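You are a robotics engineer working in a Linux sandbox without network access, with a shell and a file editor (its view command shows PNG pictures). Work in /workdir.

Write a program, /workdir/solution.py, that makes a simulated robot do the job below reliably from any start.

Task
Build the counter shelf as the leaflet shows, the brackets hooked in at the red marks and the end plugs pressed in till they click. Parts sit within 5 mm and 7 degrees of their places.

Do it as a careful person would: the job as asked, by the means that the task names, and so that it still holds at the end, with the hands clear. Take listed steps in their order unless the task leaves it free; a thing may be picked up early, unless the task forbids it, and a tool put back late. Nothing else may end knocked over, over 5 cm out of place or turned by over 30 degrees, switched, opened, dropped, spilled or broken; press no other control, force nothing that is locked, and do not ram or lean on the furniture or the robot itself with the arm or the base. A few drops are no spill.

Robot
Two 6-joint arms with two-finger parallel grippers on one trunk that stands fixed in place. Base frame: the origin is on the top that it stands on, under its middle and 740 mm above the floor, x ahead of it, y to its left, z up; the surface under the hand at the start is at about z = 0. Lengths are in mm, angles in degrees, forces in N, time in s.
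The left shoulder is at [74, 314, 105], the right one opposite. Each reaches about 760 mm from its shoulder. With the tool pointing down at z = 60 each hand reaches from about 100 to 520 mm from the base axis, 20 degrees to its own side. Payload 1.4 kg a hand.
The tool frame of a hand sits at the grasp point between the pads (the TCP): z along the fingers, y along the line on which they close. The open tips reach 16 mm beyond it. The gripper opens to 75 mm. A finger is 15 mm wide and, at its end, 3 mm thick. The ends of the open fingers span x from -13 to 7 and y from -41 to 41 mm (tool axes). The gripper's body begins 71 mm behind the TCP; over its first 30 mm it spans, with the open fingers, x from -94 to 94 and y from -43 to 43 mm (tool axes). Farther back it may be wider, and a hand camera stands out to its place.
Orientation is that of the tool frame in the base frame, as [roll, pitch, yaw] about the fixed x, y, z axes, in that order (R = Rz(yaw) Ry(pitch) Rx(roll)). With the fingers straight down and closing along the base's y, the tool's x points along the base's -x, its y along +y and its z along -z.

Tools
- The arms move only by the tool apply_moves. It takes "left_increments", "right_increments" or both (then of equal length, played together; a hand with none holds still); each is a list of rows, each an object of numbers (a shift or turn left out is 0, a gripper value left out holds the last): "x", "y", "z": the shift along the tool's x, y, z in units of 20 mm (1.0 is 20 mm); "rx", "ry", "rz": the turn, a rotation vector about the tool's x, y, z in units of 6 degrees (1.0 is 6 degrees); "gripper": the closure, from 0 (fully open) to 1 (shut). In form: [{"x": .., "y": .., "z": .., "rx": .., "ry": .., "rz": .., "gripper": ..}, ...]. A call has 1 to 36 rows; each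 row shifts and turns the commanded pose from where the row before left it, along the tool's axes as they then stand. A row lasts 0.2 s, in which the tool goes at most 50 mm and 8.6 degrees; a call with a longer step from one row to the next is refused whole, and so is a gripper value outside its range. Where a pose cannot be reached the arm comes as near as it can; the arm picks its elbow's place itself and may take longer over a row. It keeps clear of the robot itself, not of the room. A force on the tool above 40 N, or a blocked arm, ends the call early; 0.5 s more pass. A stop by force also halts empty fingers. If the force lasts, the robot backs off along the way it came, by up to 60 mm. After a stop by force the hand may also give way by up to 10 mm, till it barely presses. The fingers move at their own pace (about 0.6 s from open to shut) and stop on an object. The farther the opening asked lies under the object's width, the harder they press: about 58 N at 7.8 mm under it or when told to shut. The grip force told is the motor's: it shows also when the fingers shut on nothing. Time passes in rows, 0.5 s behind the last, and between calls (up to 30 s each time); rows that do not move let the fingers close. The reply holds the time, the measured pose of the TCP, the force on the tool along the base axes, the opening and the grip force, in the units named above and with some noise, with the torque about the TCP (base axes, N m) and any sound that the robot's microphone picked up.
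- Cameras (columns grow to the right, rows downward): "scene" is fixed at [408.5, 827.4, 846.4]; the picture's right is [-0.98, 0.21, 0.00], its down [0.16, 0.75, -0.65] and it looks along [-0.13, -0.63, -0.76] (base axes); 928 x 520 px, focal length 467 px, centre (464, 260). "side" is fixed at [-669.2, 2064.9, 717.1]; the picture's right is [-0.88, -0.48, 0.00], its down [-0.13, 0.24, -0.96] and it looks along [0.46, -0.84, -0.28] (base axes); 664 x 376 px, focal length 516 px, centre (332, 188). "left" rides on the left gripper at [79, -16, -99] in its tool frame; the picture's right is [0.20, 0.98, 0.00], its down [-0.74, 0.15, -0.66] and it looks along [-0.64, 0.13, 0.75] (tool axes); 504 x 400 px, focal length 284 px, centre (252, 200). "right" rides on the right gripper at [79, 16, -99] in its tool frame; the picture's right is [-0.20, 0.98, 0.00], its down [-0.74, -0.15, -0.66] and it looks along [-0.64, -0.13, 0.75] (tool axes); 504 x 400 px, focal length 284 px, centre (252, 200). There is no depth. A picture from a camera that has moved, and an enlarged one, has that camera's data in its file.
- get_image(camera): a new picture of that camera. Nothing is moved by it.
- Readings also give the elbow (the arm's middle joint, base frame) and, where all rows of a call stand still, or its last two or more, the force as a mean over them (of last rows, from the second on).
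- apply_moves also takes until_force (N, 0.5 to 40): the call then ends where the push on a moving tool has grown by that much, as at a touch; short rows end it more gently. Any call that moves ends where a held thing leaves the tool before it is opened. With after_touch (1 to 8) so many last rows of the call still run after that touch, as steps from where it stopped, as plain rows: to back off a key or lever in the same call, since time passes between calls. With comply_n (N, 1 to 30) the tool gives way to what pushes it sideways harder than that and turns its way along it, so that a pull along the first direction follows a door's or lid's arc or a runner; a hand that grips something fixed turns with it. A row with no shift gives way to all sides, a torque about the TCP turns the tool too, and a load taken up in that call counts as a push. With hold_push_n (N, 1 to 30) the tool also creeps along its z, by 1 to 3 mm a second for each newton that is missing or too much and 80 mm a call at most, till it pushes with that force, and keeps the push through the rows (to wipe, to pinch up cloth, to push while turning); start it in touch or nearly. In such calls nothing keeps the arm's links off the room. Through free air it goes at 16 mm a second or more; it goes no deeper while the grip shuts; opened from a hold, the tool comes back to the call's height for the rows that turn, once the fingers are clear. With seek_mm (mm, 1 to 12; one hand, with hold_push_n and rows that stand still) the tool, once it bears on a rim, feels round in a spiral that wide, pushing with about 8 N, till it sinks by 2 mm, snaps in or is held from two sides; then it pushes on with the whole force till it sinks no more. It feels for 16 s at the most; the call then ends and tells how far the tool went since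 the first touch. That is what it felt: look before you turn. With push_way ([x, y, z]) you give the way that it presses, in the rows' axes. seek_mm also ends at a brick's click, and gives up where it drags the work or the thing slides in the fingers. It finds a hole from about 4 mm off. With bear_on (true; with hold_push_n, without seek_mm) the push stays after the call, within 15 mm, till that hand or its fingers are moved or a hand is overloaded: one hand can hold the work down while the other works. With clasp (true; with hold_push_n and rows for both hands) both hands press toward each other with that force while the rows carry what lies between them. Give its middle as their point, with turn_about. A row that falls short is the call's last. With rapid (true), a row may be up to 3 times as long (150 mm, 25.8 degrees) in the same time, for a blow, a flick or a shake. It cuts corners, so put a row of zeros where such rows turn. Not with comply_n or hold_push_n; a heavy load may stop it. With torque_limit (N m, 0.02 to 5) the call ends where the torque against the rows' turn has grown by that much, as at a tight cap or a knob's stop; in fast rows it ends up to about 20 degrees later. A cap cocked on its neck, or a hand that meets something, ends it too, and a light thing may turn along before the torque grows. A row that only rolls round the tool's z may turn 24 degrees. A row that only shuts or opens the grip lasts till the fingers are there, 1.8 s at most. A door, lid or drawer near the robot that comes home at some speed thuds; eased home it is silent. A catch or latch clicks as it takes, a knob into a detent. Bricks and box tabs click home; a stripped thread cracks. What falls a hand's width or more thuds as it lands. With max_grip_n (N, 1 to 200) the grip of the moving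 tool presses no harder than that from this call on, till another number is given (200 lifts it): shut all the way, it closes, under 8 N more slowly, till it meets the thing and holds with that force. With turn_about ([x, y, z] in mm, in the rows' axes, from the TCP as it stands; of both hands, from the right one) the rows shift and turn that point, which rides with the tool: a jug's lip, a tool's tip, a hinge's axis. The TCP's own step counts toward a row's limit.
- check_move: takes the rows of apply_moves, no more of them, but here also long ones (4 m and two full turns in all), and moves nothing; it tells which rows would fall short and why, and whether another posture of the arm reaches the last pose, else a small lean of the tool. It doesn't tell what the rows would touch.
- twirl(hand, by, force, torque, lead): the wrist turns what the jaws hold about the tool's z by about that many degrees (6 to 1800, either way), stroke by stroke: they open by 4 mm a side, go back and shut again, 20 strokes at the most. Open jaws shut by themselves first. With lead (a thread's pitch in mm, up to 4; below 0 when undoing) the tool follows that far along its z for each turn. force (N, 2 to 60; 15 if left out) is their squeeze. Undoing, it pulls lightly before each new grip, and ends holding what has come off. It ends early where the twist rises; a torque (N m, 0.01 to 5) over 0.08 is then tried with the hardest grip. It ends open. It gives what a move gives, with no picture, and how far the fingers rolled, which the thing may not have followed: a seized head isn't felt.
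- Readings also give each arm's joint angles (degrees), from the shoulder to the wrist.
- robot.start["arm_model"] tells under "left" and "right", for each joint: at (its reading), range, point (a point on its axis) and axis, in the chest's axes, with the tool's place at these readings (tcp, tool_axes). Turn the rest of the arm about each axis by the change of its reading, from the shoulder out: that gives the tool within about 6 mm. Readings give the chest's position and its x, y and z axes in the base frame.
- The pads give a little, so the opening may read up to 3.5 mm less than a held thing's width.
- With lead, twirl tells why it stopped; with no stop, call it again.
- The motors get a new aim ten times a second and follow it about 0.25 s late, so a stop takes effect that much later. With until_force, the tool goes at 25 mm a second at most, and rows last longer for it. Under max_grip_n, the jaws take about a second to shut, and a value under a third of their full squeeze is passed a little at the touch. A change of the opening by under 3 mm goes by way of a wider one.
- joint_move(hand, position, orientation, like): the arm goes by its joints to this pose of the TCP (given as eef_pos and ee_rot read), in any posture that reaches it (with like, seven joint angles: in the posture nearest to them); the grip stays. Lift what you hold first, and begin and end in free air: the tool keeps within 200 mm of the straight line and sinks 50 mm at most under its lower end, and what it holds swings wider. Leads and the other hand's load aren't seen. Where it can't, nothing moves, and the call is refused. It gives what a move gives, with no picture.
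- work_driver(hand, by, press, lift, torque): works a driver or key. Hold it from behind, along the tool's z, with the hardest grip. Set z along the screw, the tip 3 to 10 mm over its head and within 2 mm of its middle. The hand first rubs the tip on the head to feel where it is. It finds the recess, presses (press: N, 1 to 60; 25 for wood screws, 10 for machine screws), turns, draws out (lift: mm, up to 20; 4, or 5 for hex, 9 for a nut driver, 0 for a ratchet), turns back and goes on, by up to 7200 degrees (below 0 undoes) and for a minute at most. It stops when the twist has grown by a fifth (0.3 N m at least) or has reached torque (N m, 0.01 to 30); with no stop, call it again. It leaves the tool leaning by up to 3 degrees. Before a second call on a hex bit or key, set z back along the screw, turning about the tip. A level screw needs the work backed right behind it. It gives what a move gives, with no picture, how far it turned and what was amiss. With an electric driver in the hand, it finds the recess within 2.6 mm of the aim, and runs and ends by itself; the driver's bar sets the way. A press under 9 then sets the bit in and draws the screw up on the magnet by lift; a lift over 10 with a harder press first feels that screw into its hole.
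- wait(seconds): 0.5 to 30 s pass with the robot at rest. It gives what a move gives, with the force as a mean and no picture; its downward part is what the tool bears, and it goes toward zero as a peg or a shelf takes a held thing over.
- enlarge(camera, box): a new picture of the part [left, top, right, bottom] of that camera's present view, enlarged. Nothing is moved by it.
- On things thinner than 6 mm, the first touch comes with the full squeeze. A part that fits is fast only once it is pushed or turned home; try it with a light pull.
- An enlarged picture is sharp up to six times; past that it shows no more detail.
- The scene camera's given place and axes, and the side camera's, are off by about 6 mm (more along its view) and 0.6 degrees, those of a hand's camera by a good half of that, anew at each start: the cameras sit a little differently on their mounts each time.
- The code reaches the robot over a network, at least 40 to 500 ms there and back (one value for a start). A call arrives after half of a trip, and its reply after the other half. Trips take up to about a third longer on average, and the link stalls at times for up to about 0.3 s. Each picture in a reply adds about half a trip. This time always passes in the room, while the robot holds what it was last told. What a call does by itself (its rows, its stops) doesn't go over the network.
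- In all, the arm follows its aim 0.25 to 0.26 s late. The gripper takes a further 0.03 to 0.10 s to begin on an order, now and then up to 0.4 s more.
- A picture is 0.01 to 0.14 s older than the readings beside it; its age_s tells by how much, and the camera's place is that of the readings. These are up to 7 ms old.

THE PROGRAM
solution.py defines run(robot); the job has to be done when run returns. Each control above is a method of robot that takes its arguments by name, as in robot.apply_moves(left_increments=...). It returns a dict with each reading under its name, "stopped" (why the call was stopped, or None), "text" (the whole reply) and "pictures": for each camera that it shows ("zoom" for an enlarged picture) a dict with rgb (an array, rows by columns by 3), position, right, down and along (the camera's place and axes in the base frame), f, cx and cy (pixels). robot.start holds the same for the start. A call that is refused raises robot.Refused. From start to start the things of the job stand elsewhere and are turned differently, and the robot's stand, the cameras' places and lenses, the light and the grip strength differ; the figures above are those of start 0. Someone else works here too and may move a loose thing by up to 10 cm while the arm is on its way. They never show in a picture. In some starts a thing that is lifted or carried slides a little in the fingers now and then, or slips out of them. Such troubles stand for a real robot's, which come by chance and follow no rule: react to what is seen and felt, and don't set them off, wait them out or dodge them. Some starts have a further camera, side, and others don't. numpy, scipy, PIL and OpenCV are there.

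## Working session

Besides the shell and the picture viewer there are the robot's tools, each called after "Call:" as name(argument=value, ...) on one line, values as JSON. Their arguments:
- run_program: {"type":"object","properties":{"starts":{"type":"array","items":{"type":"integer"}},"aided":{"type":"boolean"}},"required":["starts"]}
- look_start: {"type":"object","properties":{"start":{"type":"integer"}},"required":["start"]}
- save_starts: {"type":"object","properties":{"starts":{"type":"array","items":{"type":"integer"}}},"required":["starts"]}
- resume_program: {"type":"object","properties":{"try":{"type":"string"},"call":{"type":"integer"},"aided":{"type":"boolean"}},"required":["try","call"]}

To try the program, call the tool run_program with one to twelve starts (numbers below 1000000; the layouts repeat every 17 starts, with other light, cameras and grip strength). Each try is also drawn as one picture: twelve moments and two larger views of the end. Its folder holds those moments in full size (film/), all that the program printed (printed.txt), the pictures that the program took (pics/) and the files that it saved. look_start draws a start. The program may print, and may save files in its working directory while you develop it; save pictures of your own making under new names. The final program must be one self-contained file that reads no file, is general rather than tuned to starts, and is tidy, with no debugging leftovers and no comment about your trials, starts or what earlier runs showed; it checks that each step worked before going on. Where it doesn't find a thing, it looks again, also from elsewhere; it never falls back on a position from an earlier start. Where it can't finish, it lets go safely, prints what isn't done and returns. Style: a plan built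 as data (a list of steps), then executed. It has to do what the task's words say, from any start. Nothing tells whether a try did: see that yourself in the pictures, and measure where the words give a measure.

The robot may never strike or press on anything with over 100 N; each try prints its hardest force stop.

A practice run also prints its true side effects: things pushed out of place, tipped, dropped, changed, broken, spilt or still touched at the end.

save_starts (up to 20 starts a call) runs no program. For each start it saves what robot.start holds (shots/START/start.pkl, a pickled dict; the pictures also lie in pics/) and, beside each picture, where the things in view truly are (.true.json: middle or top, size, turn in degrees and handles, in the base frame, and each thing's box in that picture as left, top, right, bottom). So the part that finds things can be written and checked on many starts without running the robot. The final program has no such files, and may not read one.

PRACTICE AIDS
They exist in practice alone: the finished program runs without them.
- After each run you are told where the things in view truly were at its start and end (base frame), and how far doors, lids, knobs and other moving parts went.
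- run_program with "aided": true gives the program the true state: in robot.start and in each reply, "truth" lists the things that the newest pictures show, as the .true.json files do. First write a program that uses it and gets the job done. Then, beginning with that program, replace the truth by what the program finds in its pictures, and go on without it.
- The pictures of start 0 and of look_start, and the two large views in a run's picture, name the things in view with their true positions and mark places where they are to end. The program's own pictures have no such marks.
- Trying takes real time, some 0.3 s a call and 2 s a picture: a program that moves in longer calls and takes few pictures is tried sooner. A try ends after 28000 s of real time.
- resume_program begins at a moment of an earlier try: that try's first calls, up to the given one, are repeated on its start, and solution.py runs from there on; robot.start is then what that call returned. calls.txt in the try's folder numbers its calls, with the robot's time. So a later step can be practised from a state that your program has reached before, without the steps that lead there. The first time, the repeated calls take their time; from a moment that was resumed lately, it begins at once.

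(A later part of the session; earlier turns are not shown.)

```bash
cd /workdir; cat src/e_arm.py src/f_motion.py
```

```text
# ---------------------------------------------------------------------------
# The arms: kinematics and bulk
# ---------------------------------------------------------------------------

LOW = np.array([-145, -80, 24, -87, -87, -117.0])
HIGH = np.array([145, 110, 168, 87, 87, 117.0])
JOINT_AXES = (2, 1, 1, 1, 2, 0)
LINKS = [np.eye(4), shift(20), shift(z=264) @ turn(y=-90), shift(245, 0, 60), shift(74), np.eye(4)]
TOOL = turn(y=90) @ shift(44, 0, 166.3)
WEIGHTS = [(1, (0, 0, 132), 13.7), (2, (120, 0, 55), 9.8), (3, (45, 0, 20), 4.4), (4, (10, 0, 0), 3.9), (6, (-35, 0, -110), 7.4)]
FLEX = np.array([0, 0.05, 0.06, 0.44, 0.66, 0])                 # degrees per N m, not read by the motors
BACKLASH = np.array([0.2, 0.08, 0.02, 0.07, 0.11, 0.08])        # degrees
FRICTION = np.array([0.45, 0.6, 0.4, 1.2, 1.2, 1.1])            # degrees by which a joint trails its aim
DRAG = np.array([0, 0.11, 0.13, 0, 0, 0])                       # more of it, per N m that the joint bears
DROOP = np.array([0, 0.05, 0.02, 0.2, 0, 0])                    # degrees per N m by which a motor rests below its aim
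GIVE = np.degrees(1 / np.array([80, 80, 80, 10, 10, 10.0]))     # degrees per N m by which a motor yields
GROUP = 10


def link_frames(q):
    """The frames of the six links and of the tool, from the shoulder (postures x 7 x 4 x 4)."""
    q = np.radians(np.reshape(q, (-1, 6)))
    frames, T = np.empty((len(q), 7, 4, 4)), np.eye(4)
    for k, axis in enumerate(JOINT_AXES):
        R, i, j = np.tile(np.eye(4), (len(q), 1, 1)), (axis + 1) % 3, (axis + 2) % 3
        R[:, i, i] = R[:, j, j] = np.cos(q[:, k])
        R[:, j, i], R[:, i, j] = np.sin(q[:, k]), -np.sin(q[:, k])
        frames[:, k] = T = T @ LINKS[k] @ R
    frames[:, 6] = T @ TOOL
    return frames


def tool_pose(q):
    return link_frames(q)[:, 6].reshape(*np.shape(q)[:-1], 4, 4)


def joints(T):
    """The joint angles for tool poses; NaN where a pose is out of reach."""
    x, y, z = (T[..., :3, k] for k in range(3))
    wrist = T[..., :3, 3] - 166.3 * z - 44 * x
    base = np.arctan2(wrist[..., 1], wrist[..., 0])
    out = np.stack([np.cos(base), np.sin(base), 0 * base], -1)
    left = np.cross((0, 0, 1), out)
    yaw = np.arcsin(np.clip((z * left).sum(-1), -1, 1))
    pitch = np.arctan2(-z[..., 2], (z * out).sum(-1))
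    roll = np.arctan2((x * left).sum(-1), (y * left).sum(-1))
    radius = np.hypot(wrist[..., 0], wrist[..., 1])
    u, w = radius - 20 - 74 * np.cos(pitch), wrist[..., 2] + 74 * np.sin(pitch)
    forearm = np.hypot(245, 60)
    cosine = (u * u + w * w - 264 ** 2 - forearm ** 2) / (2 * 264 * forearm)
    bend = np.arccos(np.where((abs(cosine) < 1) & (radius > 90), cosine, np.nan))
    shoulder = np.arctan2(u, w) - np.arctan2(forearm * np.sin(bend), 264 + forearm * np.cos(bend))
    elbow = bend + np.arctan2(60, 245)
    return wrap(np.degrees(np.stack([base, shoulder, elbow, pitch + np.pi / 2 - shoulder - elbow, yaw, roll], -1)))


def leeway(q):
    """How far the joints are from their nearest limit."""
    return np.nan_to_num(np.minimum(q - LOW, HIGH - q).min(-1), nan=-99)


def joint_screws(frames):
    """The screw of a degree of each joint (6 x 6)."""
    axes = frames[range(6), :3, JOINT_AXES]
    return np.vstack([np.radians(np.cross(frames[:6, :3, 3], axes)).T, axes.T])


def torques(frames, point, force):
    """The joint torques (N m) of a force (N) at a point."""
    return np.asarray(force) @ sway(np.array([point]))[0] @ joint_screws(frames) * (0.18 / np.pi)


def gravity(frames):
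    """The joint torques of the arm's own weight."""
    return sum(torques(frames, apply(frames[link], point), (0, 0, -weight)) * (np.arange(6) <= link)
               for link, point, weight in WEIGHTS)


def friction(q):
    """By how much each joint trails its aim in a posture."""
    return FRICTION + DRAG * abs(gravity(link_frames(q)[0]))


class Linkage(Body):
    """The joints of an arm. Its six freedoms are the errors of their angles."""

    def __init__(self, base, links):
        super().__init__("joints", parent=base)
        self.links, self.angles, self.errors = links, np.zeros(6), np.array([-0.1, 0.2, 0, 0, 1.0, 0.1])

    @property
    def setting(self):
        return self.errors

    def displace(self, setting, twist):
        self.errors = setting + twist
        self.frames = link_frames(self.angles + self.errors)[0]
        self.local = self.frames[6]
        for link, T in zip(self.links, self.frames):
            link.local = T

    def screws(self):
        return joint_screws(self.parent.pose @ self.frames)


def rods(side):
    """The arm's bulk: (link, one end, other end, radius); link 6 is the tool."""
    return [(0, (0, 0, -70), (10, 0, 0), 46), (1, (0, 0, 0), (0, 0, 264), 44), (2, (0, 0, 0), (55, 0, 55), 50),
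            (2, (45, 0, 58), (245, 0, 60), 38), (3, (0, 0, 0), (70, 0, 35), 38), (4, (0, 0, 0), (30, 0, 0), 33),
            (6, (-44, 0, -115), (-44, 0, -165), 31), (6, (-82, 0, -90), (-82, 0, -100), 15),
            (6, (-5, -8 * side, -121), (70, -18 * side, -121), 11), (6, (85, -18 * side, -107), (89, -18 * side, -111), 18)]


def rod_piece(a, b, radius):
    a, b = np.array(a, float), np.array(b, float)
    T = frame(a, b - a, (0.01, 1, 0.02))
    ends = (-0.8 * radius, norm(b - a) + 0.8 * radius)
    return apply(T, np.vstack([ring(0, 0, z, 1.04 * radius) for z in ends])), GREY, 0


def finger_shape(s, levels, creased=True):
    """The finger on the side s of the tool's y, from (range of x, thickness, z); its pad lies at y = 0."""
    levels = [(x, (0, thickness * s), z) for x, thickness, z in levels]
    return Shape([(layers(a, b), GREY, 0) for a, b in zip(levels, levels[1:])], creased=creased)


FINGERS = {s: finger_shape(s, [((-7, 7), 3.2, 16), ((-29, 8), 7, -13), ((-45, 8), 15, -32), ((-66, 8), 20, -43),
                               ((-94, 8), 23, -49), ((-94, 8), 26, -68)]) for s in (-1, 1)}
TIPS = {s: finger_shape(s, [((-6.2, 5.7), 2.5, 14.3), ((-28, 7.5), 6.3, -14.3), ((-39.1, 7.1), 14, -32)], False)
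        for s in (-1, 1)}
PALM = Shape([(box((-95, 10), 43, (-90, -63)), GREY, 0)])


def thinned(points, spacing):
    """Some of the points, about this far apart; the first ones are preferred."""
    kept, distance = [], np.full(len(points), np.inf)
    while distance.max() > 0.7 * spacing:
        kept.append(points[distance.argmax()])
        distance = np.minimum(distance, norm(points - kept[-1]))
    return np.array(kept)


def grouped(balls):
    """Balls (x, y, z, radius) in groups of near neighbours (groups x GROUP x 4)."""
    if len(balls) <= GROUP:
        return balls[None, np.arange(GROUP) % len(balls)]
    balls = balls[np.argsort(balls[:, np.ptp(balls[:, :3], axis=0).argmax()])]
    half = GROUP * int(np.ceil(len(balls) / GROUP / 2))
    return np.vstack([grouped(balls[:half]), grouped(balls[half:])])


@functools.cache
def shell(shape):
    """Groups of points all over a shape."""
    points = thinned(np.vstack([shape.corners, shape.point, shape.skin]), np.clip(shape.radius / 6, 6, 18))
    return grouped(np.column_stack([points, np.zeros(len(points))]))


def moved(T, balls):
    """Balls under poses (poses x ... x 4)."""
    T = np.reshape(T, (-1, 4, 4))
    centres = (balls[..., :3].reshape(-1, 3) @ T[:, :3, :3].transpose(0, 2, 1) + T[:, None, :3, 3])
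    centres = centres.reshape(len(T), *balls.shape[:-1], 3)
    return np.concatenate([centres, np.broadcast_to(balls[..., 3:], (*centres.shape[:-1], 1))], -1)


def clearance(groups, frames, planes, enough=25.0):
    """For each pose, how far groups of balls that ride on it stay from the solids, up to enough."""
    frames = np.reshape(frames, (-1, 4, 4))
    result = np.full(len(frames), enough)
    centres = (groups[..., :3].min(1) + groups[..., :3].max(1)) / 2
    radii = (norm(groups[..., :3] - centres[:, None]) + groups[..., 3]).max(1)
    middle = centres.mean(0)
    reach = (norm(centres - middle) + radii).max() + enough
    places = frames[:, :3, :3] @ middle + frames[:, :3, 3]
    which, piece = np.nonzero((places @ planes[:, :, :3].transpose(1, 2, 0) + planes[:, :, 3].T[:, None]).max(0) < reach)
    local = (planes[piece] @ frames[which]).transpose(1, 0, 2).astype(np.float32)
    pair, group = np.nonzero((local[..., :3] @ centres.T.astype(np.float32) + local[..., 3:]).max(0) < radii + enough)
    near, balls = local.transpose(1, 0, 2)[pair], groups[group].astype(np.float32)
    distance = (near[..., :3] @ balls[..., :3].transpose(0, 2, 1) + near[..., 3:]).max(1) - balls[..., 3]
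    np.minimum.at(result, which[pair], distance.min(1, initial=enough))
    return result


class Failed(Exception):
    """A step didn't work."""


class Lost(Failed):
    """A thing isn't where it was."""


class Arm:
    """One arm: where it is, where it may go, and the calls that move it."""

    def __init__(self, world, name, side):
        self.world, self.name, self.side = world, name, side
        self.shoulder = shift(60, 300 * side, 105.1)
        self.base = Body("base", None, self.shoulder @ shift(1.3, -1.3, -1.2) @ turn(y=-0.96))
        self.links = [Body("link", Shape([rod_piece(*r[1:]) for r in rods(side) if r[0] == k]), parent=self.base) for k in range(5)]
        self.linkage = Linkage(self.base, self.links)
        self.hand = Body(name + " hand", PALM, parent=self.linkage)
        self.fingers = [Body("finger", FINGERS[s], parent=self.hand) for s in (-1, 1)]
        self.wrist = Body("link", Shape([rod_piece(*r[1:]) for r in rods(side) if r[0] == 6]), parent=self.hand)
        self.balls = {}
        for link, a, b, radius in rods(side)[1:]:
            centres = np.linspace(a, b, 2 + int(norm(np.subtract(a, b)) / (0.8 * radius)))
            self.balls.setdefault(link, []).extend([*c, radius] for c in centres)
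        self.balls = {link: grouped(np.array(balls, float)) for link, balls in self.balls.items()}
        self.held, self.rough, self.shut = None, False, False
        self.motors, self.command, self.bias, self.carrying = None, None, np.zeros(6), np.zeros(3)
        self.rest = np.array([30 * side, -35, 90, 60, 0, 0.0])
        self.tremor = np.array([side, 1, -1, 1, side, side])
        start, belief = world.robot.start, world.belief
        self.read(start)
        picture = start["pictures"][name]
        self.camera = Body(name, None, inv(self.shoulder @ self.reading) @ camera_pose(picture), self.hand)
        self.lens = Lens(picture, self.camera)
        belief.loosen(self.base, (3.5, 2, 2, 0.25, 0.3, 0.25))
        belief.loosen(self.linkage, (0.3, 0.3, 0.3, 0.5, 1.3, 1.6))
        belief.loosen(self.hand, (0.7, 0.25))
        belief.loosen(self.camera, (3.8, 0.35))
        shared = np.zeros(len(belief.cov))
        shared[belief.own(self.base)][[0, 2]], shared[belief.own(self.linkage)][3] = (13, -2.5), 3.5
        belief.cov += np.outer(shared, shared)

    def read(self, reply):
        self.reading = inv(self.shoulder) @ shift(*reply[self.name + "_eef_pos"]) @ turn(*reply[self.name + "_ee_rot"])
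        told, exact = reply[self.name + "_joint angles"], joints(self.reading)
        told = np.array([-self.side * told[0], told[1], told[3], told[4], self.side * (told[5] - 90), -self.side * told[6]])
        self.motors = exact if abs(exact - told).max() < 0.3 else told
        self.gap, self.force = reply[self.name + "_finger_gap"], np.array(reply[self.name + "_ft_force"])
        if self.command is None:
            self.command = self.reading
        lag = np.nan_to_num((self.motors - joints(self.command)) / friction(self.motors)).clip(-1, 1)
        self.linkage.angles = self.motors + FLEX * gravity(link_frames(self.motors)[0]) + BACKLASH * lag
        self.linkage.displace(self.linkage.errors, 0)
        for finger, s in zip(self.fingers, (-1, 1)):
            finger.local = shift(y=s * self.gap / 2)

    def stirred(self, before):
        """After a move from a posture: what was known of the hand's own small error fades."""
        keep = np.exp(-self.sweep(self.motors, before) / 250) * 0.93
        self.hand.local = blend(np.eye(4), self.hand.local, keep)
        self.world.belief.loosen(self.hand, np.sqrt(1 - keep ** 2) * np.array([0.7, 0.25]), keep=keep)
        if self.held:
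            self.world.belief.loosen(self.held, (0.4, 0.05, 0.4, 0.1, 0.5, 0.1), self.hand.pose)

    @property
    def q(self):
        return self.linkage.angles + self.linkage.errors

    @property
    def bodies(self):
        return [self.hand, self.wrist, *self.fingers, *self.links]

    @property
    def other(self):
        return self.world.arms[self.world.arms[0] is self]

    def hand_at(self, T, gap):
        """The hand's bodies as they would stand at a pose."""
        places = [T, T] + [T @ shift(y=s * min(gap, 75) / 2) for s in (-1, 1)]
        return [Body(b.name, b.shape, place) for b, place in zip(self.bodies, places)]

    def ghost(self, q, gap=None):
        """The arm's bodies as they would stand in a posture."""
        frames = self.base.pose @ link_frames(q)[0]
        return self.hand_at(frames[6], self.gap if gap is None else gap) + [Body(b.name, b.shape, T) for b, T in zip(self.links, frames)]

    def posture(self, T):
        return joints(inv(self.base.pose) @ T)

    def leeway(self, q):
        return leeway(q - self.linkage.errors)

    def hand_balls(self, gap):
        fingers = [moved(shift(y=s * min(gap, 75) / 2), shell(FINGERS[s]))[0] for s in (-1, 1)]
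        return np.vstack([self.balls[6], shell(PALM), *fingers])

    def room(self, q, blockers, gap=None, load=None, enough=25.0, hand=True):
        """How far the arm, with a load (groups of balls in the tool frame), stays from the solids and from itself."""
        frames = self.base.pose @ link_frames(q)
        hand = self.hand_balls(self.gap if gap is None else gap) if hand else self.balls[6]
        hand = hand if load is None else np.vstack([hand, load])
        rooms = [clearance(hand, frames[:, 6], blockers, enough)]
        rooms += [clearance(self.balls[k], frames[:, k], blockers, enough) for k in range(1, 5)]
        rooms += [clearance(balls, np.linalg.solve(frames[:, k], frames[:, 6]), self.links[k].shape.planes) + enough - 17
                  for k, balls in enumerate((hand, hand, load)) if balls is not None]
        return np.min(rooms, 0)

    def apart(self, q, ghost, gap, enough=40.0):
        """How far the arm stays from the other arm's ghost; links count as bulkier than they are, as the robot wants."""
        frames = self.base.pose @ link_frames(q)
        balls = self.hand_balls(gap)
        rooms = [clearance(balls, frames[:, 6], solids(ghost[:4]), enough), clearance(balls, frames[:, 6], solids(ghost[4:]), enough + 22) - 22]
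        return np.min(rooms + [clearance(self.balls[k], frames[:, k], solids(ghost), enough + 22) - 22 for k in range(1, 5)], 0)

    def empty(self):
        """Whether the fingers have shut on nothing."""
        return self.gap < 5

    def load(self):
        return moved(self.held.local, shell(self.held.shape))[0] if self.held else None

    def sweep(self, a, b):
        """About how far (mm) the fastest point of the arm goes between postures."""
        return norm((b - a) * (8, 8, 6, 4.5, 3.5, 3.5 if self.held else 2))

    def height(self, q, load):
        """The lowest point of the hand and its load."""
        balls = np.vstack([self.hand_balls(self.gap)] + ([] if load is None else [load])).reshape(-1, 4)
        T = self.base.pose @ tool_pose(q)
        return (T[:, 2, :3] @ balls[:, :3].T - balls[:, 3]).min(1) + T[:, 2, 3]

    def route(self, goal, margin=22, high=100):
        """Postures from the present one to the goal, joined by free straight stretches that keep high."""
        blockers, load, start = self.world.blockers(self), self.load(), self.q
        ends, lows = self.room([start, goal], blockers, load=load), self.height([start, goal], load)

        def free(a, b):
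            q = np.linspace(a, b, 2 + int(self.sweep(a, b) / 12))[1:]
            gone = np.column_stack([self.sweep(q, start), self.sweep(q, goal)])
            bad = self.room(q, blockers, load=load) < np.minimum(margin, (ends + 0.1 * gone).min(1) - 1.5)
            bad |= self.height(q, load) < np.minimum(high, (lows + 0.15 * gone).min(1) - 12)
            bad |= np.isnan(joints(tool_pose(q - self.linkage.errors))[:, 1])
            return q[:np.append(bad, True).argmax()], len(q)

        def joined(a, b):
            q, count = free(a, b)
            return len(q) == count

        if joined(start, goal):
            return [start, goal]
        trees = [[[start]], [[goal]]]
        for attempt in range(700):
            target = start + RANDOM.random() * (goal - start) + (0, -15, -10, 0, 0, 0)
            target = target + RANDOM.standard_normal(6) * (15 + attempt / 14)
            if attempt % 3 == 2:
                tree = trees[1 - attempt % 2]
                target = tree[RANDOM.integers(len(tree))][-1] + RANDOM.standard_normal(6) * (5, 5, 6, 9, 9, 12)
            target = np.clip(target, LOW + 4 + self.linkage.errors, HIGH - 4 + self.linkage.errors)
            found = []
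            for tree in (trees if attempt % 2 else trees[::-1]):
                branch = tree[self.sweep(np.array([b[-1] for b in tree]), target).argmin()]
                q, count = free(branch[-1], target)
                if not len(q):
                    break
                tree += [branch + [p] for p in q[::-1][::10]][::-1]
                found.append(len(q) == count)
                target = q[-1]
            if found[1:] == [True]:
                break
        else:
            raise Failed(f"no free way for the {self.name} arm")
        path = trees[0][-1] + trees[1][-1][-2::-1]
        for _ in range(14):
            i, j = sorted(RANDOM.integers(len(path) - 1, size=2))
            a, b = (path[k] + RANDOM.random() * (path[k + 1] - path[k]) for k in (i, j))
            if i < j and joined(a, b):
                path = path[:i + 1] + [a, b] + path[j + 1:]
        return path

    def led(self, aims):
        """The aims, with each joint led by as much as it will trail."""
        lead, result = np.nan_to_num(joints(self.command) - self.motors), []
        limits = np.linspace(friction(aims[0]), friction(aims[-1]), len(aims))
        for q, step, limit in zip(aims, np.diff(aims, axis=0, prepend=aims[:1]), limits):
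            lead = (lead + 2 * step).clip(-limit, limit)
            result.append(q + lead)
        return np.array(result)

    def paced(self, path, mm=35.0, degrees=7.0):
        """The aims for a path, easing in and out."""
        path = [self.aim(q) for q in path]
        q = self.led(np.vstack([np.linspace(a, b, 2 + int(self.sweep(a, b) / 6)) for a, b in zip(path, path[1:])]))
        T = tool_pose(q)
        turned = norm(rotvec(T[1:, :3, :3] @ T[:-1, :3, :3].transpose(0, 2, 1)))
        steps = np.max([norm(np.diff(T[:, :3, 3], axis=0)) / mm, turned / degrees, abs(np.diff(q, axis=0)).max(1) / 11], 0)
        done = np.r_[0, np.cumsum(steps + 1e-9)]
        pace = np.ones(int(np.ceil(done[-1] + 2.2)))
        pace[[1, -2]], pace[[0, -1]] = 0.65, 0.25
        return np.column_stack([np.interp(np.cumsum(pace) / pace.sum() * done[-1], done, column) for column in q.T])

    def aim(self, q, push=0):
        """The motor angles to command for a posture, bearing the load and pushing at its middle, else at the TCP."""
        frames = link_frames(q)[0]
        point = apply(frames[6] @ self.held.local, self.held.centre) if self.held else frames[6, :3, 3]
        bearing = torques(frames, point, (0, 0, PARTS[self.held.name].weight if self.held else 0))
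        pushing = torques(frames, point, np.broadcast_to(push, 3))
        return q - self.linkage.errors - (FLEX + DROOP) * gravity(frames) + GIVE * bearing + (GIVE + FLEX) * pushing

    def rows(self, aims):
        """The rows that command these motor angles, one after the other."""
        rows = []
        for T in tool_pose(np.clip(aims, LOW - 0.8, HIGH + 0.8)):
            step, self.command = inv(self.command) @ T, T
            rows.append(dict(zip(("x", "y", "z", "rx", "ry", "rz"), np.r_[step[:3, 3] / 20, rotvec(step) / 6].tolist())))
        return rows

    def stand_off(self, T):
        """A pose near T, and in a straight line from it, that leaves room for a coarse move."""
        lengths, ways = np.array([5, 10, 16, 24, 32, 44, 58, 74]), unit(grid(*[(0, -1, 1)] * 3))
        ways = np.vstack([ways, -T[:3, 2]])
        q = self.posture(np.array([[shift(*way * length) @ T for way in ways] for length in lengths]))
        within = self.leeway(q) > 1.5
        room = np.full(within.shape, -99.0)
        room[within] = self.room(q[within], self.world.blockers(self), load=self.load())
        score = np.where(np.minimum.accumulate(room) > room[0, 0] - 0.5, np.minimum(room, 21), -99) - 0.06 * lengths[:, None]
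        length, way = np.unravel_index(score.argmax(), score.shape)
        return self.base.pose @ tool_pose(q[length, way]) if score.max() > -50 else T

    def go(self, goal):
        """Moves to a posture by a free way. It may end some millimetres off."""
        if self.room(self.q, self.world.blockers(self), load=self.load())[0] < 14:
            self.glide(self.stand_off(self.hand.pose), pace=4, strength=1.6, fade=4)
        self.world.play({self: self.paced(self.route(goal))})
        self.bias *= 0.4

    def line(self, T, push=0, pace=3.0, strength=2.6, fade=10):
        """The aims for a straight move that ends with a push. A fading tremor keeps the joints from sticking."""
        start = self.hand.pose
        way = difference(start, T)
        count = int(max(norm(way[:3]), 3 * norm(way[3:])) / pace) + 1
        q = self.posture(np.array([blend(start, T, (k + 1) / count) for k in range(count)]) @ inv(self.hand.local))
        if self.leeway(q).min() < -1:
            raise Failed(f"out of the {self.name} arm's reach")
        aims, limit = np.array([self.aim(p, self.carrying) for p in q]), friction(q[-1])
        lead = 0.6 * np.clip(q - self.q, -limit, limit)
        pushing = np.linspace(aims[-1], self.aim(q[-1], self.carrying + push), 5 if np.any(push) else 1)
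        aims = np.vstack([aims + lead, pushing[1:], pushing[[-1] * (fade + 1)]])
        size = np.r_[np.full(len(aims) - fade - 1, min(2.0, strength)), np.linspace(strength, 0.9, fade), 0]
        return aims + self.bias + (size * (-1) ** np.arange(len(aims))[::-1])[:, None] * self.tremor * limit

    def glide(self, T, **options):
        self.world.play({self: self.line(T, **options)}, rapid=True)
        return difference(self.hand.pose, T)

    def hover(self, T, **options):
        """Glides to a pose in free air, and aims the better from now on for how far off it ends."""
        miss = self.glide(T, **options)
        self.learn(T)
        return miss

    def learn(self, T, share=0.45):
        off = np.nan_to_num(self.posture(T @ inv(self.hand.local)) - self.q)
        self.bias = np.clip(0.9 * self.bias + share * off, -2.5, 2.5)

    def set_gap(self, gap):
        if gap == 0 or self.shut or abs(self.gap - gap) > 2:
            self.shut = gap == 0
            if self.sweep(joints(self.command), self.motors) > 12:
                self.world.play({self: self.motors[None]}, rapid=True)
            self.world.call("apply_moves", **{self.name + "_increments": [{"gripper": 1 - min(gap, 75) / 75}]})
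            self.realign_if_short()

    def realign_if_short(self):
        if self.name + " hand out of reach" in self.world.text:
            self.realign()

    def realign(self):
        """Makes the robot's commanded pose and the one kept here the same again."""
        self.command = tool_pose(self.aim(self.q))
        T = self.shoulder @ self.command
        angles = Rotation.from_matrix(T[:3, :3]).as_euler("xyz", degrees=True)
        self.world.call("joint_move", hand=self.name, position=T[:3, 3].tolist(), orientation=angles.tolist())
```

```bash
cd /workdir; cat src/g_world.py src/h_grasps.py
```

```text
# ---------------------------------------------------------------------------
# The world: the robot, the things around it, and looking at them
# ---------------------------------------------------------------------------

def upright_axes(body):
    """The base frame's axes at a body's middle."""
    return shift(*body.middle)


def trunk(margin):
    return [rod_piece((0, 0, 80), (-130, 0, 500), 30 + margin), (np.vstack([ring(0, 0, z, 53 + margin) for z in (0, 72 + margin)]), GREY, 0)]


class World:
    def __init__(self, robot):
        self.robot, self.belief, self.things, self.clicked = robot, Belief(), [], False
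        self.arms = [Arm(self, "left", 1), Arm(self, "right", -1)]
        self.camera = Body("scene", None, camera_pose(robot.start["pictures"]["scene"]))
        self.lens = Lens(robot.start["pictures"]["scene"], self.camera)
        self.belief.loosen(self.camera, (6, 6, 10, 0.6, 0.6, 0.6))
        self.first_doubt = self.belief.cov.copy()
        plates = [(box((22, 98), (y - 102, y + 102), (0, 4)), GREY, 0) for y in (-300, 300)]
        self.table = Body("table", Shape([(box((-150, 900), 1200, (-40, 0)), WOOD, 0), *plates]))
        self.guard = Body("guard", Shape(trunk(11)))
        self.furnish(560, box((190, 900), 1200, (0, 105)), layers(((350, 900), (-280, 420), 0), ((485, 900), (-280, 420), 275)))

    def furnish(self, wall, *unexplored):
        self.room = Body("room", Shape([(corners, GREY, 0) for corners in (box((wall, wall + 80), 1200, (0, 900)), *unexplored)] + trunk(0)))

    def add(self, kind, T, spread, parent=None):
        body = Body(kind, SHAPES[kind], T, parent)
        self.things.append(body)
        self.belief.loosen(body, spread, upright_axes(body))
        return body

    def find(self, kind):
        return [b for b in self.things if b.name == kind]

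    def remove(self, body):
        self.belief.forget(body)
        self.things.remove(body)

    def holder(self, body):
        return next((arm for arm in self.arms if arm.held is body), None)

    def is_built(self, body):
        """Whether it bears another part, or is borne by one."""
        return body.parent in self.things or any(b.parent is body for b in self.things)

    def blockers(self, arm, without=()):
        """All that an arm must keep clear of."""
        things = [b for b in self.things if b is not arm.held]
        return solids([b for b in [self.table, self.room, self.guard, *things, *arm.other.bodies] if b not in without])

    def call(self, name, **arguments):
        try:
            reply = getattr(self.robot, name)(**arguments)
        except self.robot.Refused as refusal:
            raise Failed(f"{name} was refused: {refusal}") from refusal
        self.text = reply["text"]
        for sound in re.findall("snap|click|pop", self.text.partition("heard:")[2]):
            self.clicked = sound != "pop"
        if "left_eef_pos" in reply:
            for arm in self.arms:
                before = arm.motors
                arm.read(reply)
                if arm.name + "_increments" in arguments or arm.sweep(arm.motors, before) > 3:
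                    arm.stirred(before)
        return reply

    def send(self, name, aims, **options):
        """A call with rows that command motor angles."""
        if not all(np.isfinite(a).all() for a in aims.values()):
            raise Failed("out of reach")
        commands = {arm: arm.command for arm in aims}
        rows = {arm.name + "_increments": arm.rows(a) for arm, a in aims.items()}
        try:
            return self.call(name, **rows, **options)
        except Failed:
            name = None
            raise
        finally:
            for arm in aims if name != "apply_moves" else ():
                arm.command = commands[arm]

    def play(self, aims, **options):
        """Commands the motors of one arm or both, row by row."""
        count = max(len(a) for a in aims.values())
        shares = np.linspace(0, 1, min(count, 30) + 1)[1:]
        self.send("check_move", {arm: a[np.round(shares * (len(a) - 1)).astype(int)] for arm, a in aims.items()})
        if "fall short" in self.text:
            raise Failed(self.text)
        for rows in np.array_split(np.arange(count), (count + 35) // 36):
            stopped = self.send("apply_moves", {arm: a[np.minimum(rows, len(a) - 1)] for arm, a in aims.items()}, **options)["stopped"]
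            if stopped:
                for arm in aims:
                    arm.command = arm.reading
                raise Failed(stopped)
            for arm in aims:
                arm.realign_if_short()

    def scenery(self, eye):
        """What can hide things from a camera; eye is an arm or the world itself."""
        robot = [b for arm in self.arms for b in arm.bodies if arm is not eye or b is not arm.wrist]
        return self.things + robot

    def view(self, eye, spot=None, width=None):
        """A new picture, or one enlarged to show a width (mm) around a spot."""
        name = eye.camera.name
        if spot is None:
            return View(self.call("get_image", camera=name)["pictures"][name], eye.camera)
        (pixel,), (depth,) = eye.lens.project([spot])
        size = eye.lens.size * np.clip(width * eye.lens.f / depth / eye.lens.size[1], 0.2, 0.8)
        corner = np.clip(pixel - size / 2, 0, eye.lens.size - size)
        zoom = self.call("enlarge", camera=name, box=[int(v) for v in (*corner, *(corner + size))])
        return View(zoom["pictures"]["zoom"], eye.camera)

    def digest(self, eye, view, wanted=()):
        """Fits what is known to a view, with a wider search for wanted things. Gives the things that it bears out."""
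        belief, scene = self.belief, self.scenery(eye)
        shown = [b for b in self.things if b.name != "leaflet" and view.shows(view.project(apply(b.pose, b.shape.point[::5]))[0], -30).any()]
        for body in shown:
            belief.loosen(body, (0.06, 0.03))
        doubts = {b: belief.doubt(b, None if b.parent is None else b.parent) for b in shown}
        known = [b for b in shown if doubts[b] < 2.5 + min(doubts.values())]
        seen = [o.body for o in belief.fit(view, known, scene)]
        for body in shown:
            if body not in known:
                seen += [o.body for o in belief.fit(view, [body], scene, 0.5, 3)]
        for body in wanted:
            for size in (3, 8) if body in shown and body not in seen and not self.is_built(body) else ():
                start = belief.snapshot()
                self.unsettle(body, size)
                if belief.fit(view, [body], scene, 0.55, 3):
                    seen.append(body)
                    break
                belief.restore(start)
        return seen

    def unsettle(self, body, size):
        """Allows for a thing having moved by about this many mm."""
        arm = self.holder(body)
        if arm:
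            self.belief.loosen(body, size * np.array([1, 0.5, 1, 1.2, 1.2, 1.2] if arm.rough else [1, 0.05, 1, 0.1, 1.2, 0.1]), arm.hand.pose)
        elif body.parent is None:
            tilt = 0.01 if body.name in FIXTURES else 0.2
            self.belief.loosen(body, size * np.array([1, 1, tilt, tilt, tilt, 40 / (20 + body.shape.radius)]), upright_axes(body))
        else:
            self.belief.loosen(body, (0.6 * size, 30 * size / (20 + body.shape.radius)))

    def look(self, eye, wanted=(), spots=(), width=90):
        """Looks with a camera, and closer at some spots. Gives the things that it saw."""
        seen = self.digest(eye, self.view(eye), wanted) if eye is not self or not len(spots) else []
        blockers = screens([b for b in self.scenery(eye) if b not in wanted])
        for spot in spots:
            if eye.lens.shows(eye.lens.project([spot])[0])[0] and not hidden(eye.camera.pose[:3, 3], spot[None], blockers, 25)[0]:
                seen += self.digest(eye, self.view(eye, spot, width), [b for b in wanted if b not in seen and eye is not self])
        return seen

    def find_fingers(self, arm):
        """Finds how the hand's camera sits, from where it sees the fingertips."""
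        tips = [Body("tip", TIPS[s], shift(y=s * arm.gap / 2), arm.hand) for s in (-1, 1)]
        view = self.view(arm, apply(arm.hand.pose, (-5, 0, 0)), 100)
        return len(self.belief.fit(view, tips, tips, 0.5)) == 2

    def viewpoints(self, arm, targets, span, rise, ghosts=(), count=40):
        """Free postures in which the arm's camera looks at one of the targets; rise favours those from above."""
        found, others = np.zeros((0, 6)), solids([*arm.other.bodies, *ghosts])
        for spare in (15, 10, 5, 0):
            way = unit(RANDOM.standard_normal((6000, 3)) + (0, 0, rise * (0.5 + spare / 30)))
            eyes = targets[RANDOM.integers(len(targets), size=6000)] + way * RANDOM.uniform(span[0], span[1] + 150 - 10 * spare, (6000, 1))
            q = arm.posture(frame(eyes, -way, RANDOM.standard_normal((6000, 3))) @ turn(x=-17) @ inv(arm.camera.local))
            q = q[(arm.leeway(q) > 3) & (eyes[:, 2] > 60)][:400]
            q = q[arm.room(q, self.blockers(arm), enough=45) > 24 + spare] if len(q) else q
            q = q[arm.room(q, others, enough=65) > 42 + spare] if len(q) else q
            found = np.vstack([found, q])[:count]
            if len(found) > count / 2:
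                break
        return found

    def previews(self, arm, q):
        """For each posture, the lens and what would screen its view."""
        lens, others = copy.copy(arm.lens), screens([b for b in self.scenery(arm) if b not in arm.bodies])
        for T in arm.base.pose @ tool_pose(q):
            lens.camera, hand = Body("camera", None, T @ arm.camera.local), arm.hand_at(T, arm.gap)
            yield lens, [np.vstack(pair) for pair in zip(others, screens(hand[:1] + hand[2:]))]

    def lookouts(self, arm, points, worth):
        """Postures from which the arm's camera sees most of some points, with what that is worth, the best first."""
        q = self.viewpoints(arm, points[RANDOM.choice(len(points), 500, p=worth / worth.sum())], (230, 450), 1.8, count=70)
        q = q[arm.height(q, None) > 105] if len(q) else q
        values = np.array([lens.sight(points, hiding) @ worth for lens, hiding in self.previews(arm, q)]) / (1 + arm.sweep(q, arm.q) / 6000)
        return [(values[k], arm, q[k]) for k in np.argsort(-values)[:3]]

    def vantages(self, arm, spots, bodies, ghosts=()):
        """Postures from which the arm's camera tells where the bodies are at some spots, the best first."""
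        q, costs = self.viewpoints(arm, np.vstack([spots, np.mean(spots, 0)]), (130, 330), 0.5, ghosts), []
        for lens, hiding in self.previews(arm, q):
            cost = 0.0
            for body in bodies:
                at_spot = screws(shift(*min(spots, key=lambda s: norm(s - body.middle))))
                info = at_spot.T @ Outline(lens, body, hiding, 120).evidence()[0] @ at_spot
                spread = np.diag(np.linalg.inv(info + np.eye(6) / 4))
                cost += spread[:3].sum() + 0.5 * spread[3:].sum()
            costs.append(cost)
        return q[np.argsort(np.array(costs) * (1 + arm.sweep(q, arm.q) / 3000))][:3]

    def send_to(self, arm, postures):
        """Moves an arm to the first of some postures that it can get to. Gives whether there was one."""
        for q in postures:
            with contextlib.suppress(Failed):
                arm.go(q)
                return True
        return False
# ---------------------------------------------------------------------------
# Grasps: how a part can be held, and which holds suit a place
# ---------------------------------------------------------------------------

SPARE, BACK, LIFT = 18.0, 34.0, 40.0    # the extra opening, and how far the hand stands off and lifts
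Grasp = collections.namedtuple("Grasp", "pose width firmness rough")


def flush_grasps(kind):
    """The holds with both pads flat on the part."""
    shape = SHAPES[kind]
    pad = grid(range(-29, 8, 2), 1, range(-15, 16, 2))
    pad = pad[TIPS[1].depth(pad) < 0]
    body = np.vstack([shell(PALM), grouped(np.array([[79, 0, -100, 30.0], [-44, 0, -120, 35]]))])
    for axis, width, points in PARTS[kind].grips:
        closing, across = np.eye(3)[axis], np.eye(3)[(axis + 1) % 3]
        G = np.array([frame(point, rot(angle * closing) @ across, flip * closing) @ shift(z=-6)
                      for point in points for angle in range(0, 360, 5 if shape.radius < 30 else 10) for flip in (1, -1)])
        fingers = np.vstack([moved(shift(y=s * (width / 2 + 1.5)), shell(TIPS[s]))[0] for s in (-1, 1)])
        for T in G[(clearance(body, G, shape.planes) > 6) & (clearance(fingers, G, shape.planes) > 0.5)]:
            spots = [apply(T, pad * (1, s * (width / 2 - 0.7), 1)) for s in (-1, 1)]
            spots = min((p[shape.depth(p) < 0] for p in spots), key=len)
            if len(spots) >= 12:
                lever = norm(np.cross(spots.mean(0) - shape.centre, closing))
                yield T, width, min(1, len(spots) / 80) ** 0.5 - lever * PARTS[kind].weight / 400, False


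def rough_grasps(kind):
    """Pinches on a part that lies flat. The pads may be askew to it, so it settles between them as it will."""
    corners = SHAPES[kind].corners
    thin = np.ptp(corners, axis=0).argmin()
    half = corners[:, thin].max()
    for (axis, width, middle), side, flip, lean, rock in itertools.product(
            PARTS[kind].flats, (1, -1), (1, -1), range(-45, 46, 15), (0, -9, 9, -18, 18)):
        up = side * np.eye(3)[thin]
        T = frame(middle, -up, flip * np.eye(3)[axis]) @ turn(x=rock) @ turn(y=lean) @ shift(z=-12)
        lowest = (apply(T, grid((-7, 7), (-width / 2 - SPARE / 2 - 3, width / 2 + SPARE / 2 + 3), 16)) @ up).min()
        overlap = 2 * half - 2 - width * np.sin(np.radians(abs(rock)))
        if overlap > 2:
            yield shift(*up * (3 - half - lowest)) @ T, width, overlap / 12 - 1.2 - abs(lean) / 200, True


@functools.cache
def grasps(kind):
    """All holds on a kind of part, as arrays: the tool in the part's frame, the width, and the firmness up to 1."""
    return Grasp(*map(np.array, zip(*flush_grasps(kind), *rough_grasps(kind))))


def some(holds, index):
    return Grasp(*(values[index] for values in holds))


def ease(arm, holds, stations, blockers):
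    """For each hold, how easy the hardest station is, from 0 (impossible) to 1.

    A station is (the part's pose, the extra opening, how far the hand stands back).
    """
    q = np.array([arm.posture(T @ holds.pose @ shift(z=-back)) for T, _, back in stations])
    slack = arm.leeway(q).min(0)
    room = np.where(slack > 2.5, 25.0, 0)
    for postures, (_, spare, back) in zip(q, stations):
        for width in np.unique(holds.width):
            part = np.nonzero((room > 1) & (holds.width == width))[0]
            if len(part):
                here = arm.room(postures[part], blockers, min(75, width + spare))
                room[part] = np.minimum(room[part], here - (2 if back == BACK else 0))
    return np.where(room > 1, 0.65 * np.minimum(1, np.sqrt(abs(room) / 12)) + 0.35 * np.minimum(1, slack / 14), 0)


def grip_stations(T):
    return [(T, SPARE, back) for back in (0, BACK / 2, BACK)]


def way_in(kind, place):
    """The part's poses on its way to its place."""
    return [place @ shift(*offset) for offset, _, _ in PARTS[kind].way]


def lift_stations(T):
    return grip_stations(T) + [(shift(z=LIFT) @ T, 0, 0)]


def pick_ease(arm, holds, part):
    return ease(arm, holds, lift_stations(part.pose), arm.world.blockers(arm, [part, *arm.other.bodies]))


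def place_ease(arm, holds, kind, place, without=()):
    """For each of the part's equal turns, and each hold."""
    blockers = arm.world.blockers(arm, [*without, *arm.other.bodies])
    places = [place @ turn(z=angle) for angle in PARTS[kind].turns]
    return np.array([ease(arm, holds, [(W, 0, 0) for W in way_in(kind, T)] + grip_stations(T), blockers) for T in places]) * ~holds.rough


def best_of(scores, count):
    """The indices of a varied lot of high scores."""
    order = np.argsort(-scores - 0.35 * RANDOM.random(len(scores)))
    return order[scores[order] > 0][:count]


class Meetings:
    """Ways to pass a part from hand to hand in the air."""

    def __init__(self, world, part, holds):
        self.world, self.part, self.holds = world, part, holds
        self.blockers = solids([world.table, world.room, world.guard] + [b for b in world.things if b is not part])
        T = frame(RANDOM.uniform((120, -220, 170), (400, 220, 500), (5000, 3)), *RANDOM.standard_normal((2, 5000, 3)))
        T = T @ shift(*-part.centre)
        self.places = T[clearance(shell(part.shape), T, self.blockers, 60) > 55][:2000]

    def reach(self, arm, index):
        return np.array([arm.leeway(arm.posture(self.places @ G)) for G in self.holds.pose[index]])

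    def rate(self, arm, own, others):
        """For the arm's holds against the other arm's: how well the two go together, from 0 to 1."""
        holds, common = self.holds, (self.reach(arm, own) > 10) * 1.0 @ (self.reach(arm.other, others) > 10).T
        room = np.zeros(common.shape)
        for row, k in enumerate(own):
            hand = solids(arm.hand_at(holds.pose[k], holds.width[k] + SPARE) + arm.hand_at(holds.pose[k], holds.width[k])[2:])
            for width in np.unique(holds.width[others]):
                alike = (common[row] > 1) & (holds.width[others] == width)
                balls, G = arm.other.hand_balls(width + SPARE), holds.pose[others[alike]]
                room[row, alike] = clearance(balls, G, hand)
        return np.where(room > 7, 0.7 * np.sqrt(abs(room) / 25) + 0.3 * np.minimum(1, common / 25), 0)

    def place(self, arm, own, other):
        """Where the part can be while the arm and the other one have these holds, or None."""
        pair, holds = ((arm, own), (arm.other, other)), self.holds
        slack = np.minimum(*(self.reach(a, [k])[0] for a, k in pair))
        for T in self.places[best_of((slack > 7) * (np.minimum(slack, 25) / 25 + 1 - self.places[:, 2, 3] / 600), 25)]:
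            postures = [a.posture(np.array([T @ holds.pose[k] @ shift(z=-b) for b in (0, BACK / 2, BACK, BACK + 15)])) for a, k in pair]
            if all(a.leeway(q).min() > 4 and a.room(q, self.blockers, holds.width[k] + SPARE).min() > 22
                   and a.apart(q, a.other.ghost(p[0], holds.width[j]), holds.width[k] + SPARE).min() > 6
                   and a.room(q, solids([Body("part", self.part.shape, T)]), hand=False).min() > 15
                   for (a, k), (_, j), q, p in zip(pair, pair[::-1], postures, postures[::-1])):
                return T


# A leg of a part's journey: the arm takes it with a grasp, where it lies (at is None), from the other hand, or after
# it has been put down
Leg = collections.namedtuple("Leg", "arm grasp at rests", defaults=[None, False])


class Journey:
    """Finds the best way to bring a part to a place: directly, by putting it down once, or from hand to hand."""

    def __init__(self, world, part, place):
        self.world, self.part, self.place = world, part, place
        holds, holder = grasps(part.name), world.holder(part)
        if holder:
            own = (inv(part.local), holder.gap + 0.5, 1, holder.rough)
            holds = Grasp(*(np.concatenate([[value], rest]) for value, rest in zip(own, holds)))
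        self.holds, self.starts, self.ends, self.turns = holds, {}, {}, {}
        site_y = world.find("plinth")[0].middle[1]
        for arm in world.arms:
            taking = 1.0 * (np.arange(len(holds.pose)) == 0) * (arm is holder) if holder else pick_ease(arm, holds, part)
            placing = place_ease(arm, holds, part.name, place, [part])
            crossing = np.clip(-arm.side * (place[1, 3] - site_y) / 200, 0, 0.5)
            self.starts[arm], self.ends[arm] = self.merit(taking), self.merit(1.5 * placing.max(0)) - crossing
            self.turns[arm] = np.array(PARTS[part.name].turns)[placing.argmax(0)]

    def merit(self, easy):
        return np.where(easy > 0, 1 + easy + 0.5 * self.holds.firmness + 0.08 * RANDOM.random(len(easy)), -99)

    def meetings(self):
        return Meetings(self.world, self.part, self.holds)

    def direct(self, arm):
        value = self.starts[arm] + self.ends[arm] + 8
        yield value.max(), [(arm, value.argmax())]

    def by_table(self, arm):
        """Only a plug stands well on the table."""
        first = best_of(self.starts[arm] * ~self.holds.rough, 12)
        if self.part.name != "plug" or not len(first):
            return
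        places = np.array([shift(x, y, 10) @ turn(z=a) for x, y, a in RANDOM.uniform((120, -450, 0), (420, 450, 360), (700, 3))])
        others = solids([self.world.room] + [b for b in self.world.things if b is not self.part])
        places = places[clearance(shell(self.part.shape), places, others, 30) > 28]

        def there(hand, index, values):
            holds = some(self.holds, np.tile(index, len(places)))
            holds = holds._replace(pose=np.repeat(places, len(index), 0) @ holds.pose)
            easy = ease(hand, holds, lift_stations(np.eye(4)), self.world.blockers(hand, [self.part, *hand.other.bodies]))
            easy = easy.reshape(len(places), -1)
            return np.where(easy > 0, easy + values[index], -99)

        before = there(arm, first, self.starts[arm])
        for taker in self.world.arms:
            steep = self.holds.pose[:, 2, 2] < -0.55
            last = best_of(self.ends[taker] * steep, 16)
            if len(last):
                after = there(taker, last, self.ends[taker])
                k = (before.max(1) + after.max(1)).argmax()
                yield before[k].max() + after[k].max() + 5.8, [(arm, first[before[k].argmax()]), (taker, last[after[k].argmax()], places[k], True)]

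    def across(self, arm):
        first, last = best_of(self.starts[arm], 30), best_of(self.ends[arm.other], 50)
        if len(first) and len(last):
            rating = self.meetings.rate(arm, first, last)
            value = (self.starts[arm][first, None] + self.ends[arm.other][last] + rating + 5.8) * (rating > 0)
            for i, j in zip(*np.unravel_index(best_of(value.ravel(), 12), value.shape)):
                at = self.meetings.place(arm, first[i], last[j])
                if at is not None:
                    yield value[i, j], [(arm, first[i]), (arm.other, last[j], at)]
                    return

    def there_and_back(self, arm):
        first, last = best_of(self.starts[arm], 20), best_of(self.ends[arm], 20)
        if len(first) and len(last):
            middle = best_of(0.3 * self.holds.firmness, 200)
            ratings = [self.meetings.rate(arm, own, middle) for own in (first, last)]
            before, after = (np.where(rating > 0, rating + value[:, None], -99)
                             for rating, value in zip(ratings, (self.starts[arm][first], self.ends[arm][last])))
            value = before.max(0) + after.max(0) + 0.5 * self.holds.firmness[middle] + 3.3
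            for m in best_of(value, 12):
                i, j = first[before[:, m].argmax()], last[after[:, m].argmax()]
                at = [self.meetings.place(arm, k, middle[m]) for k in (i, j)]
                if at[0] is not None and at[1] is not None:
                    yield value[m], [(arm, i), (arm.other, middle[m], at[0]), (arm, j, at[1])]
                    return

    def best(self):
        """Its merit (0 if there is none), its legs, and the place in the turn that suits."""
        value, legs = 0, None
        for way, enough in ((self.direct, 12), (self.by_table, 11), (self.across, 11), (self.there_and_back, 0)):
            value, legs = max([(value, legs)] + [found for arm in self.world.arms for found in way(arm)], key=lambda f: f[0])
            if value > enough:
                arm, k, *_ = legs[-1]
                return value, [Leg(a, some(self.holds, i), *rest) for a, i, *rest in legs], self.place @ turn(z=self.turns[arm][k])
        return 0, None, None
```

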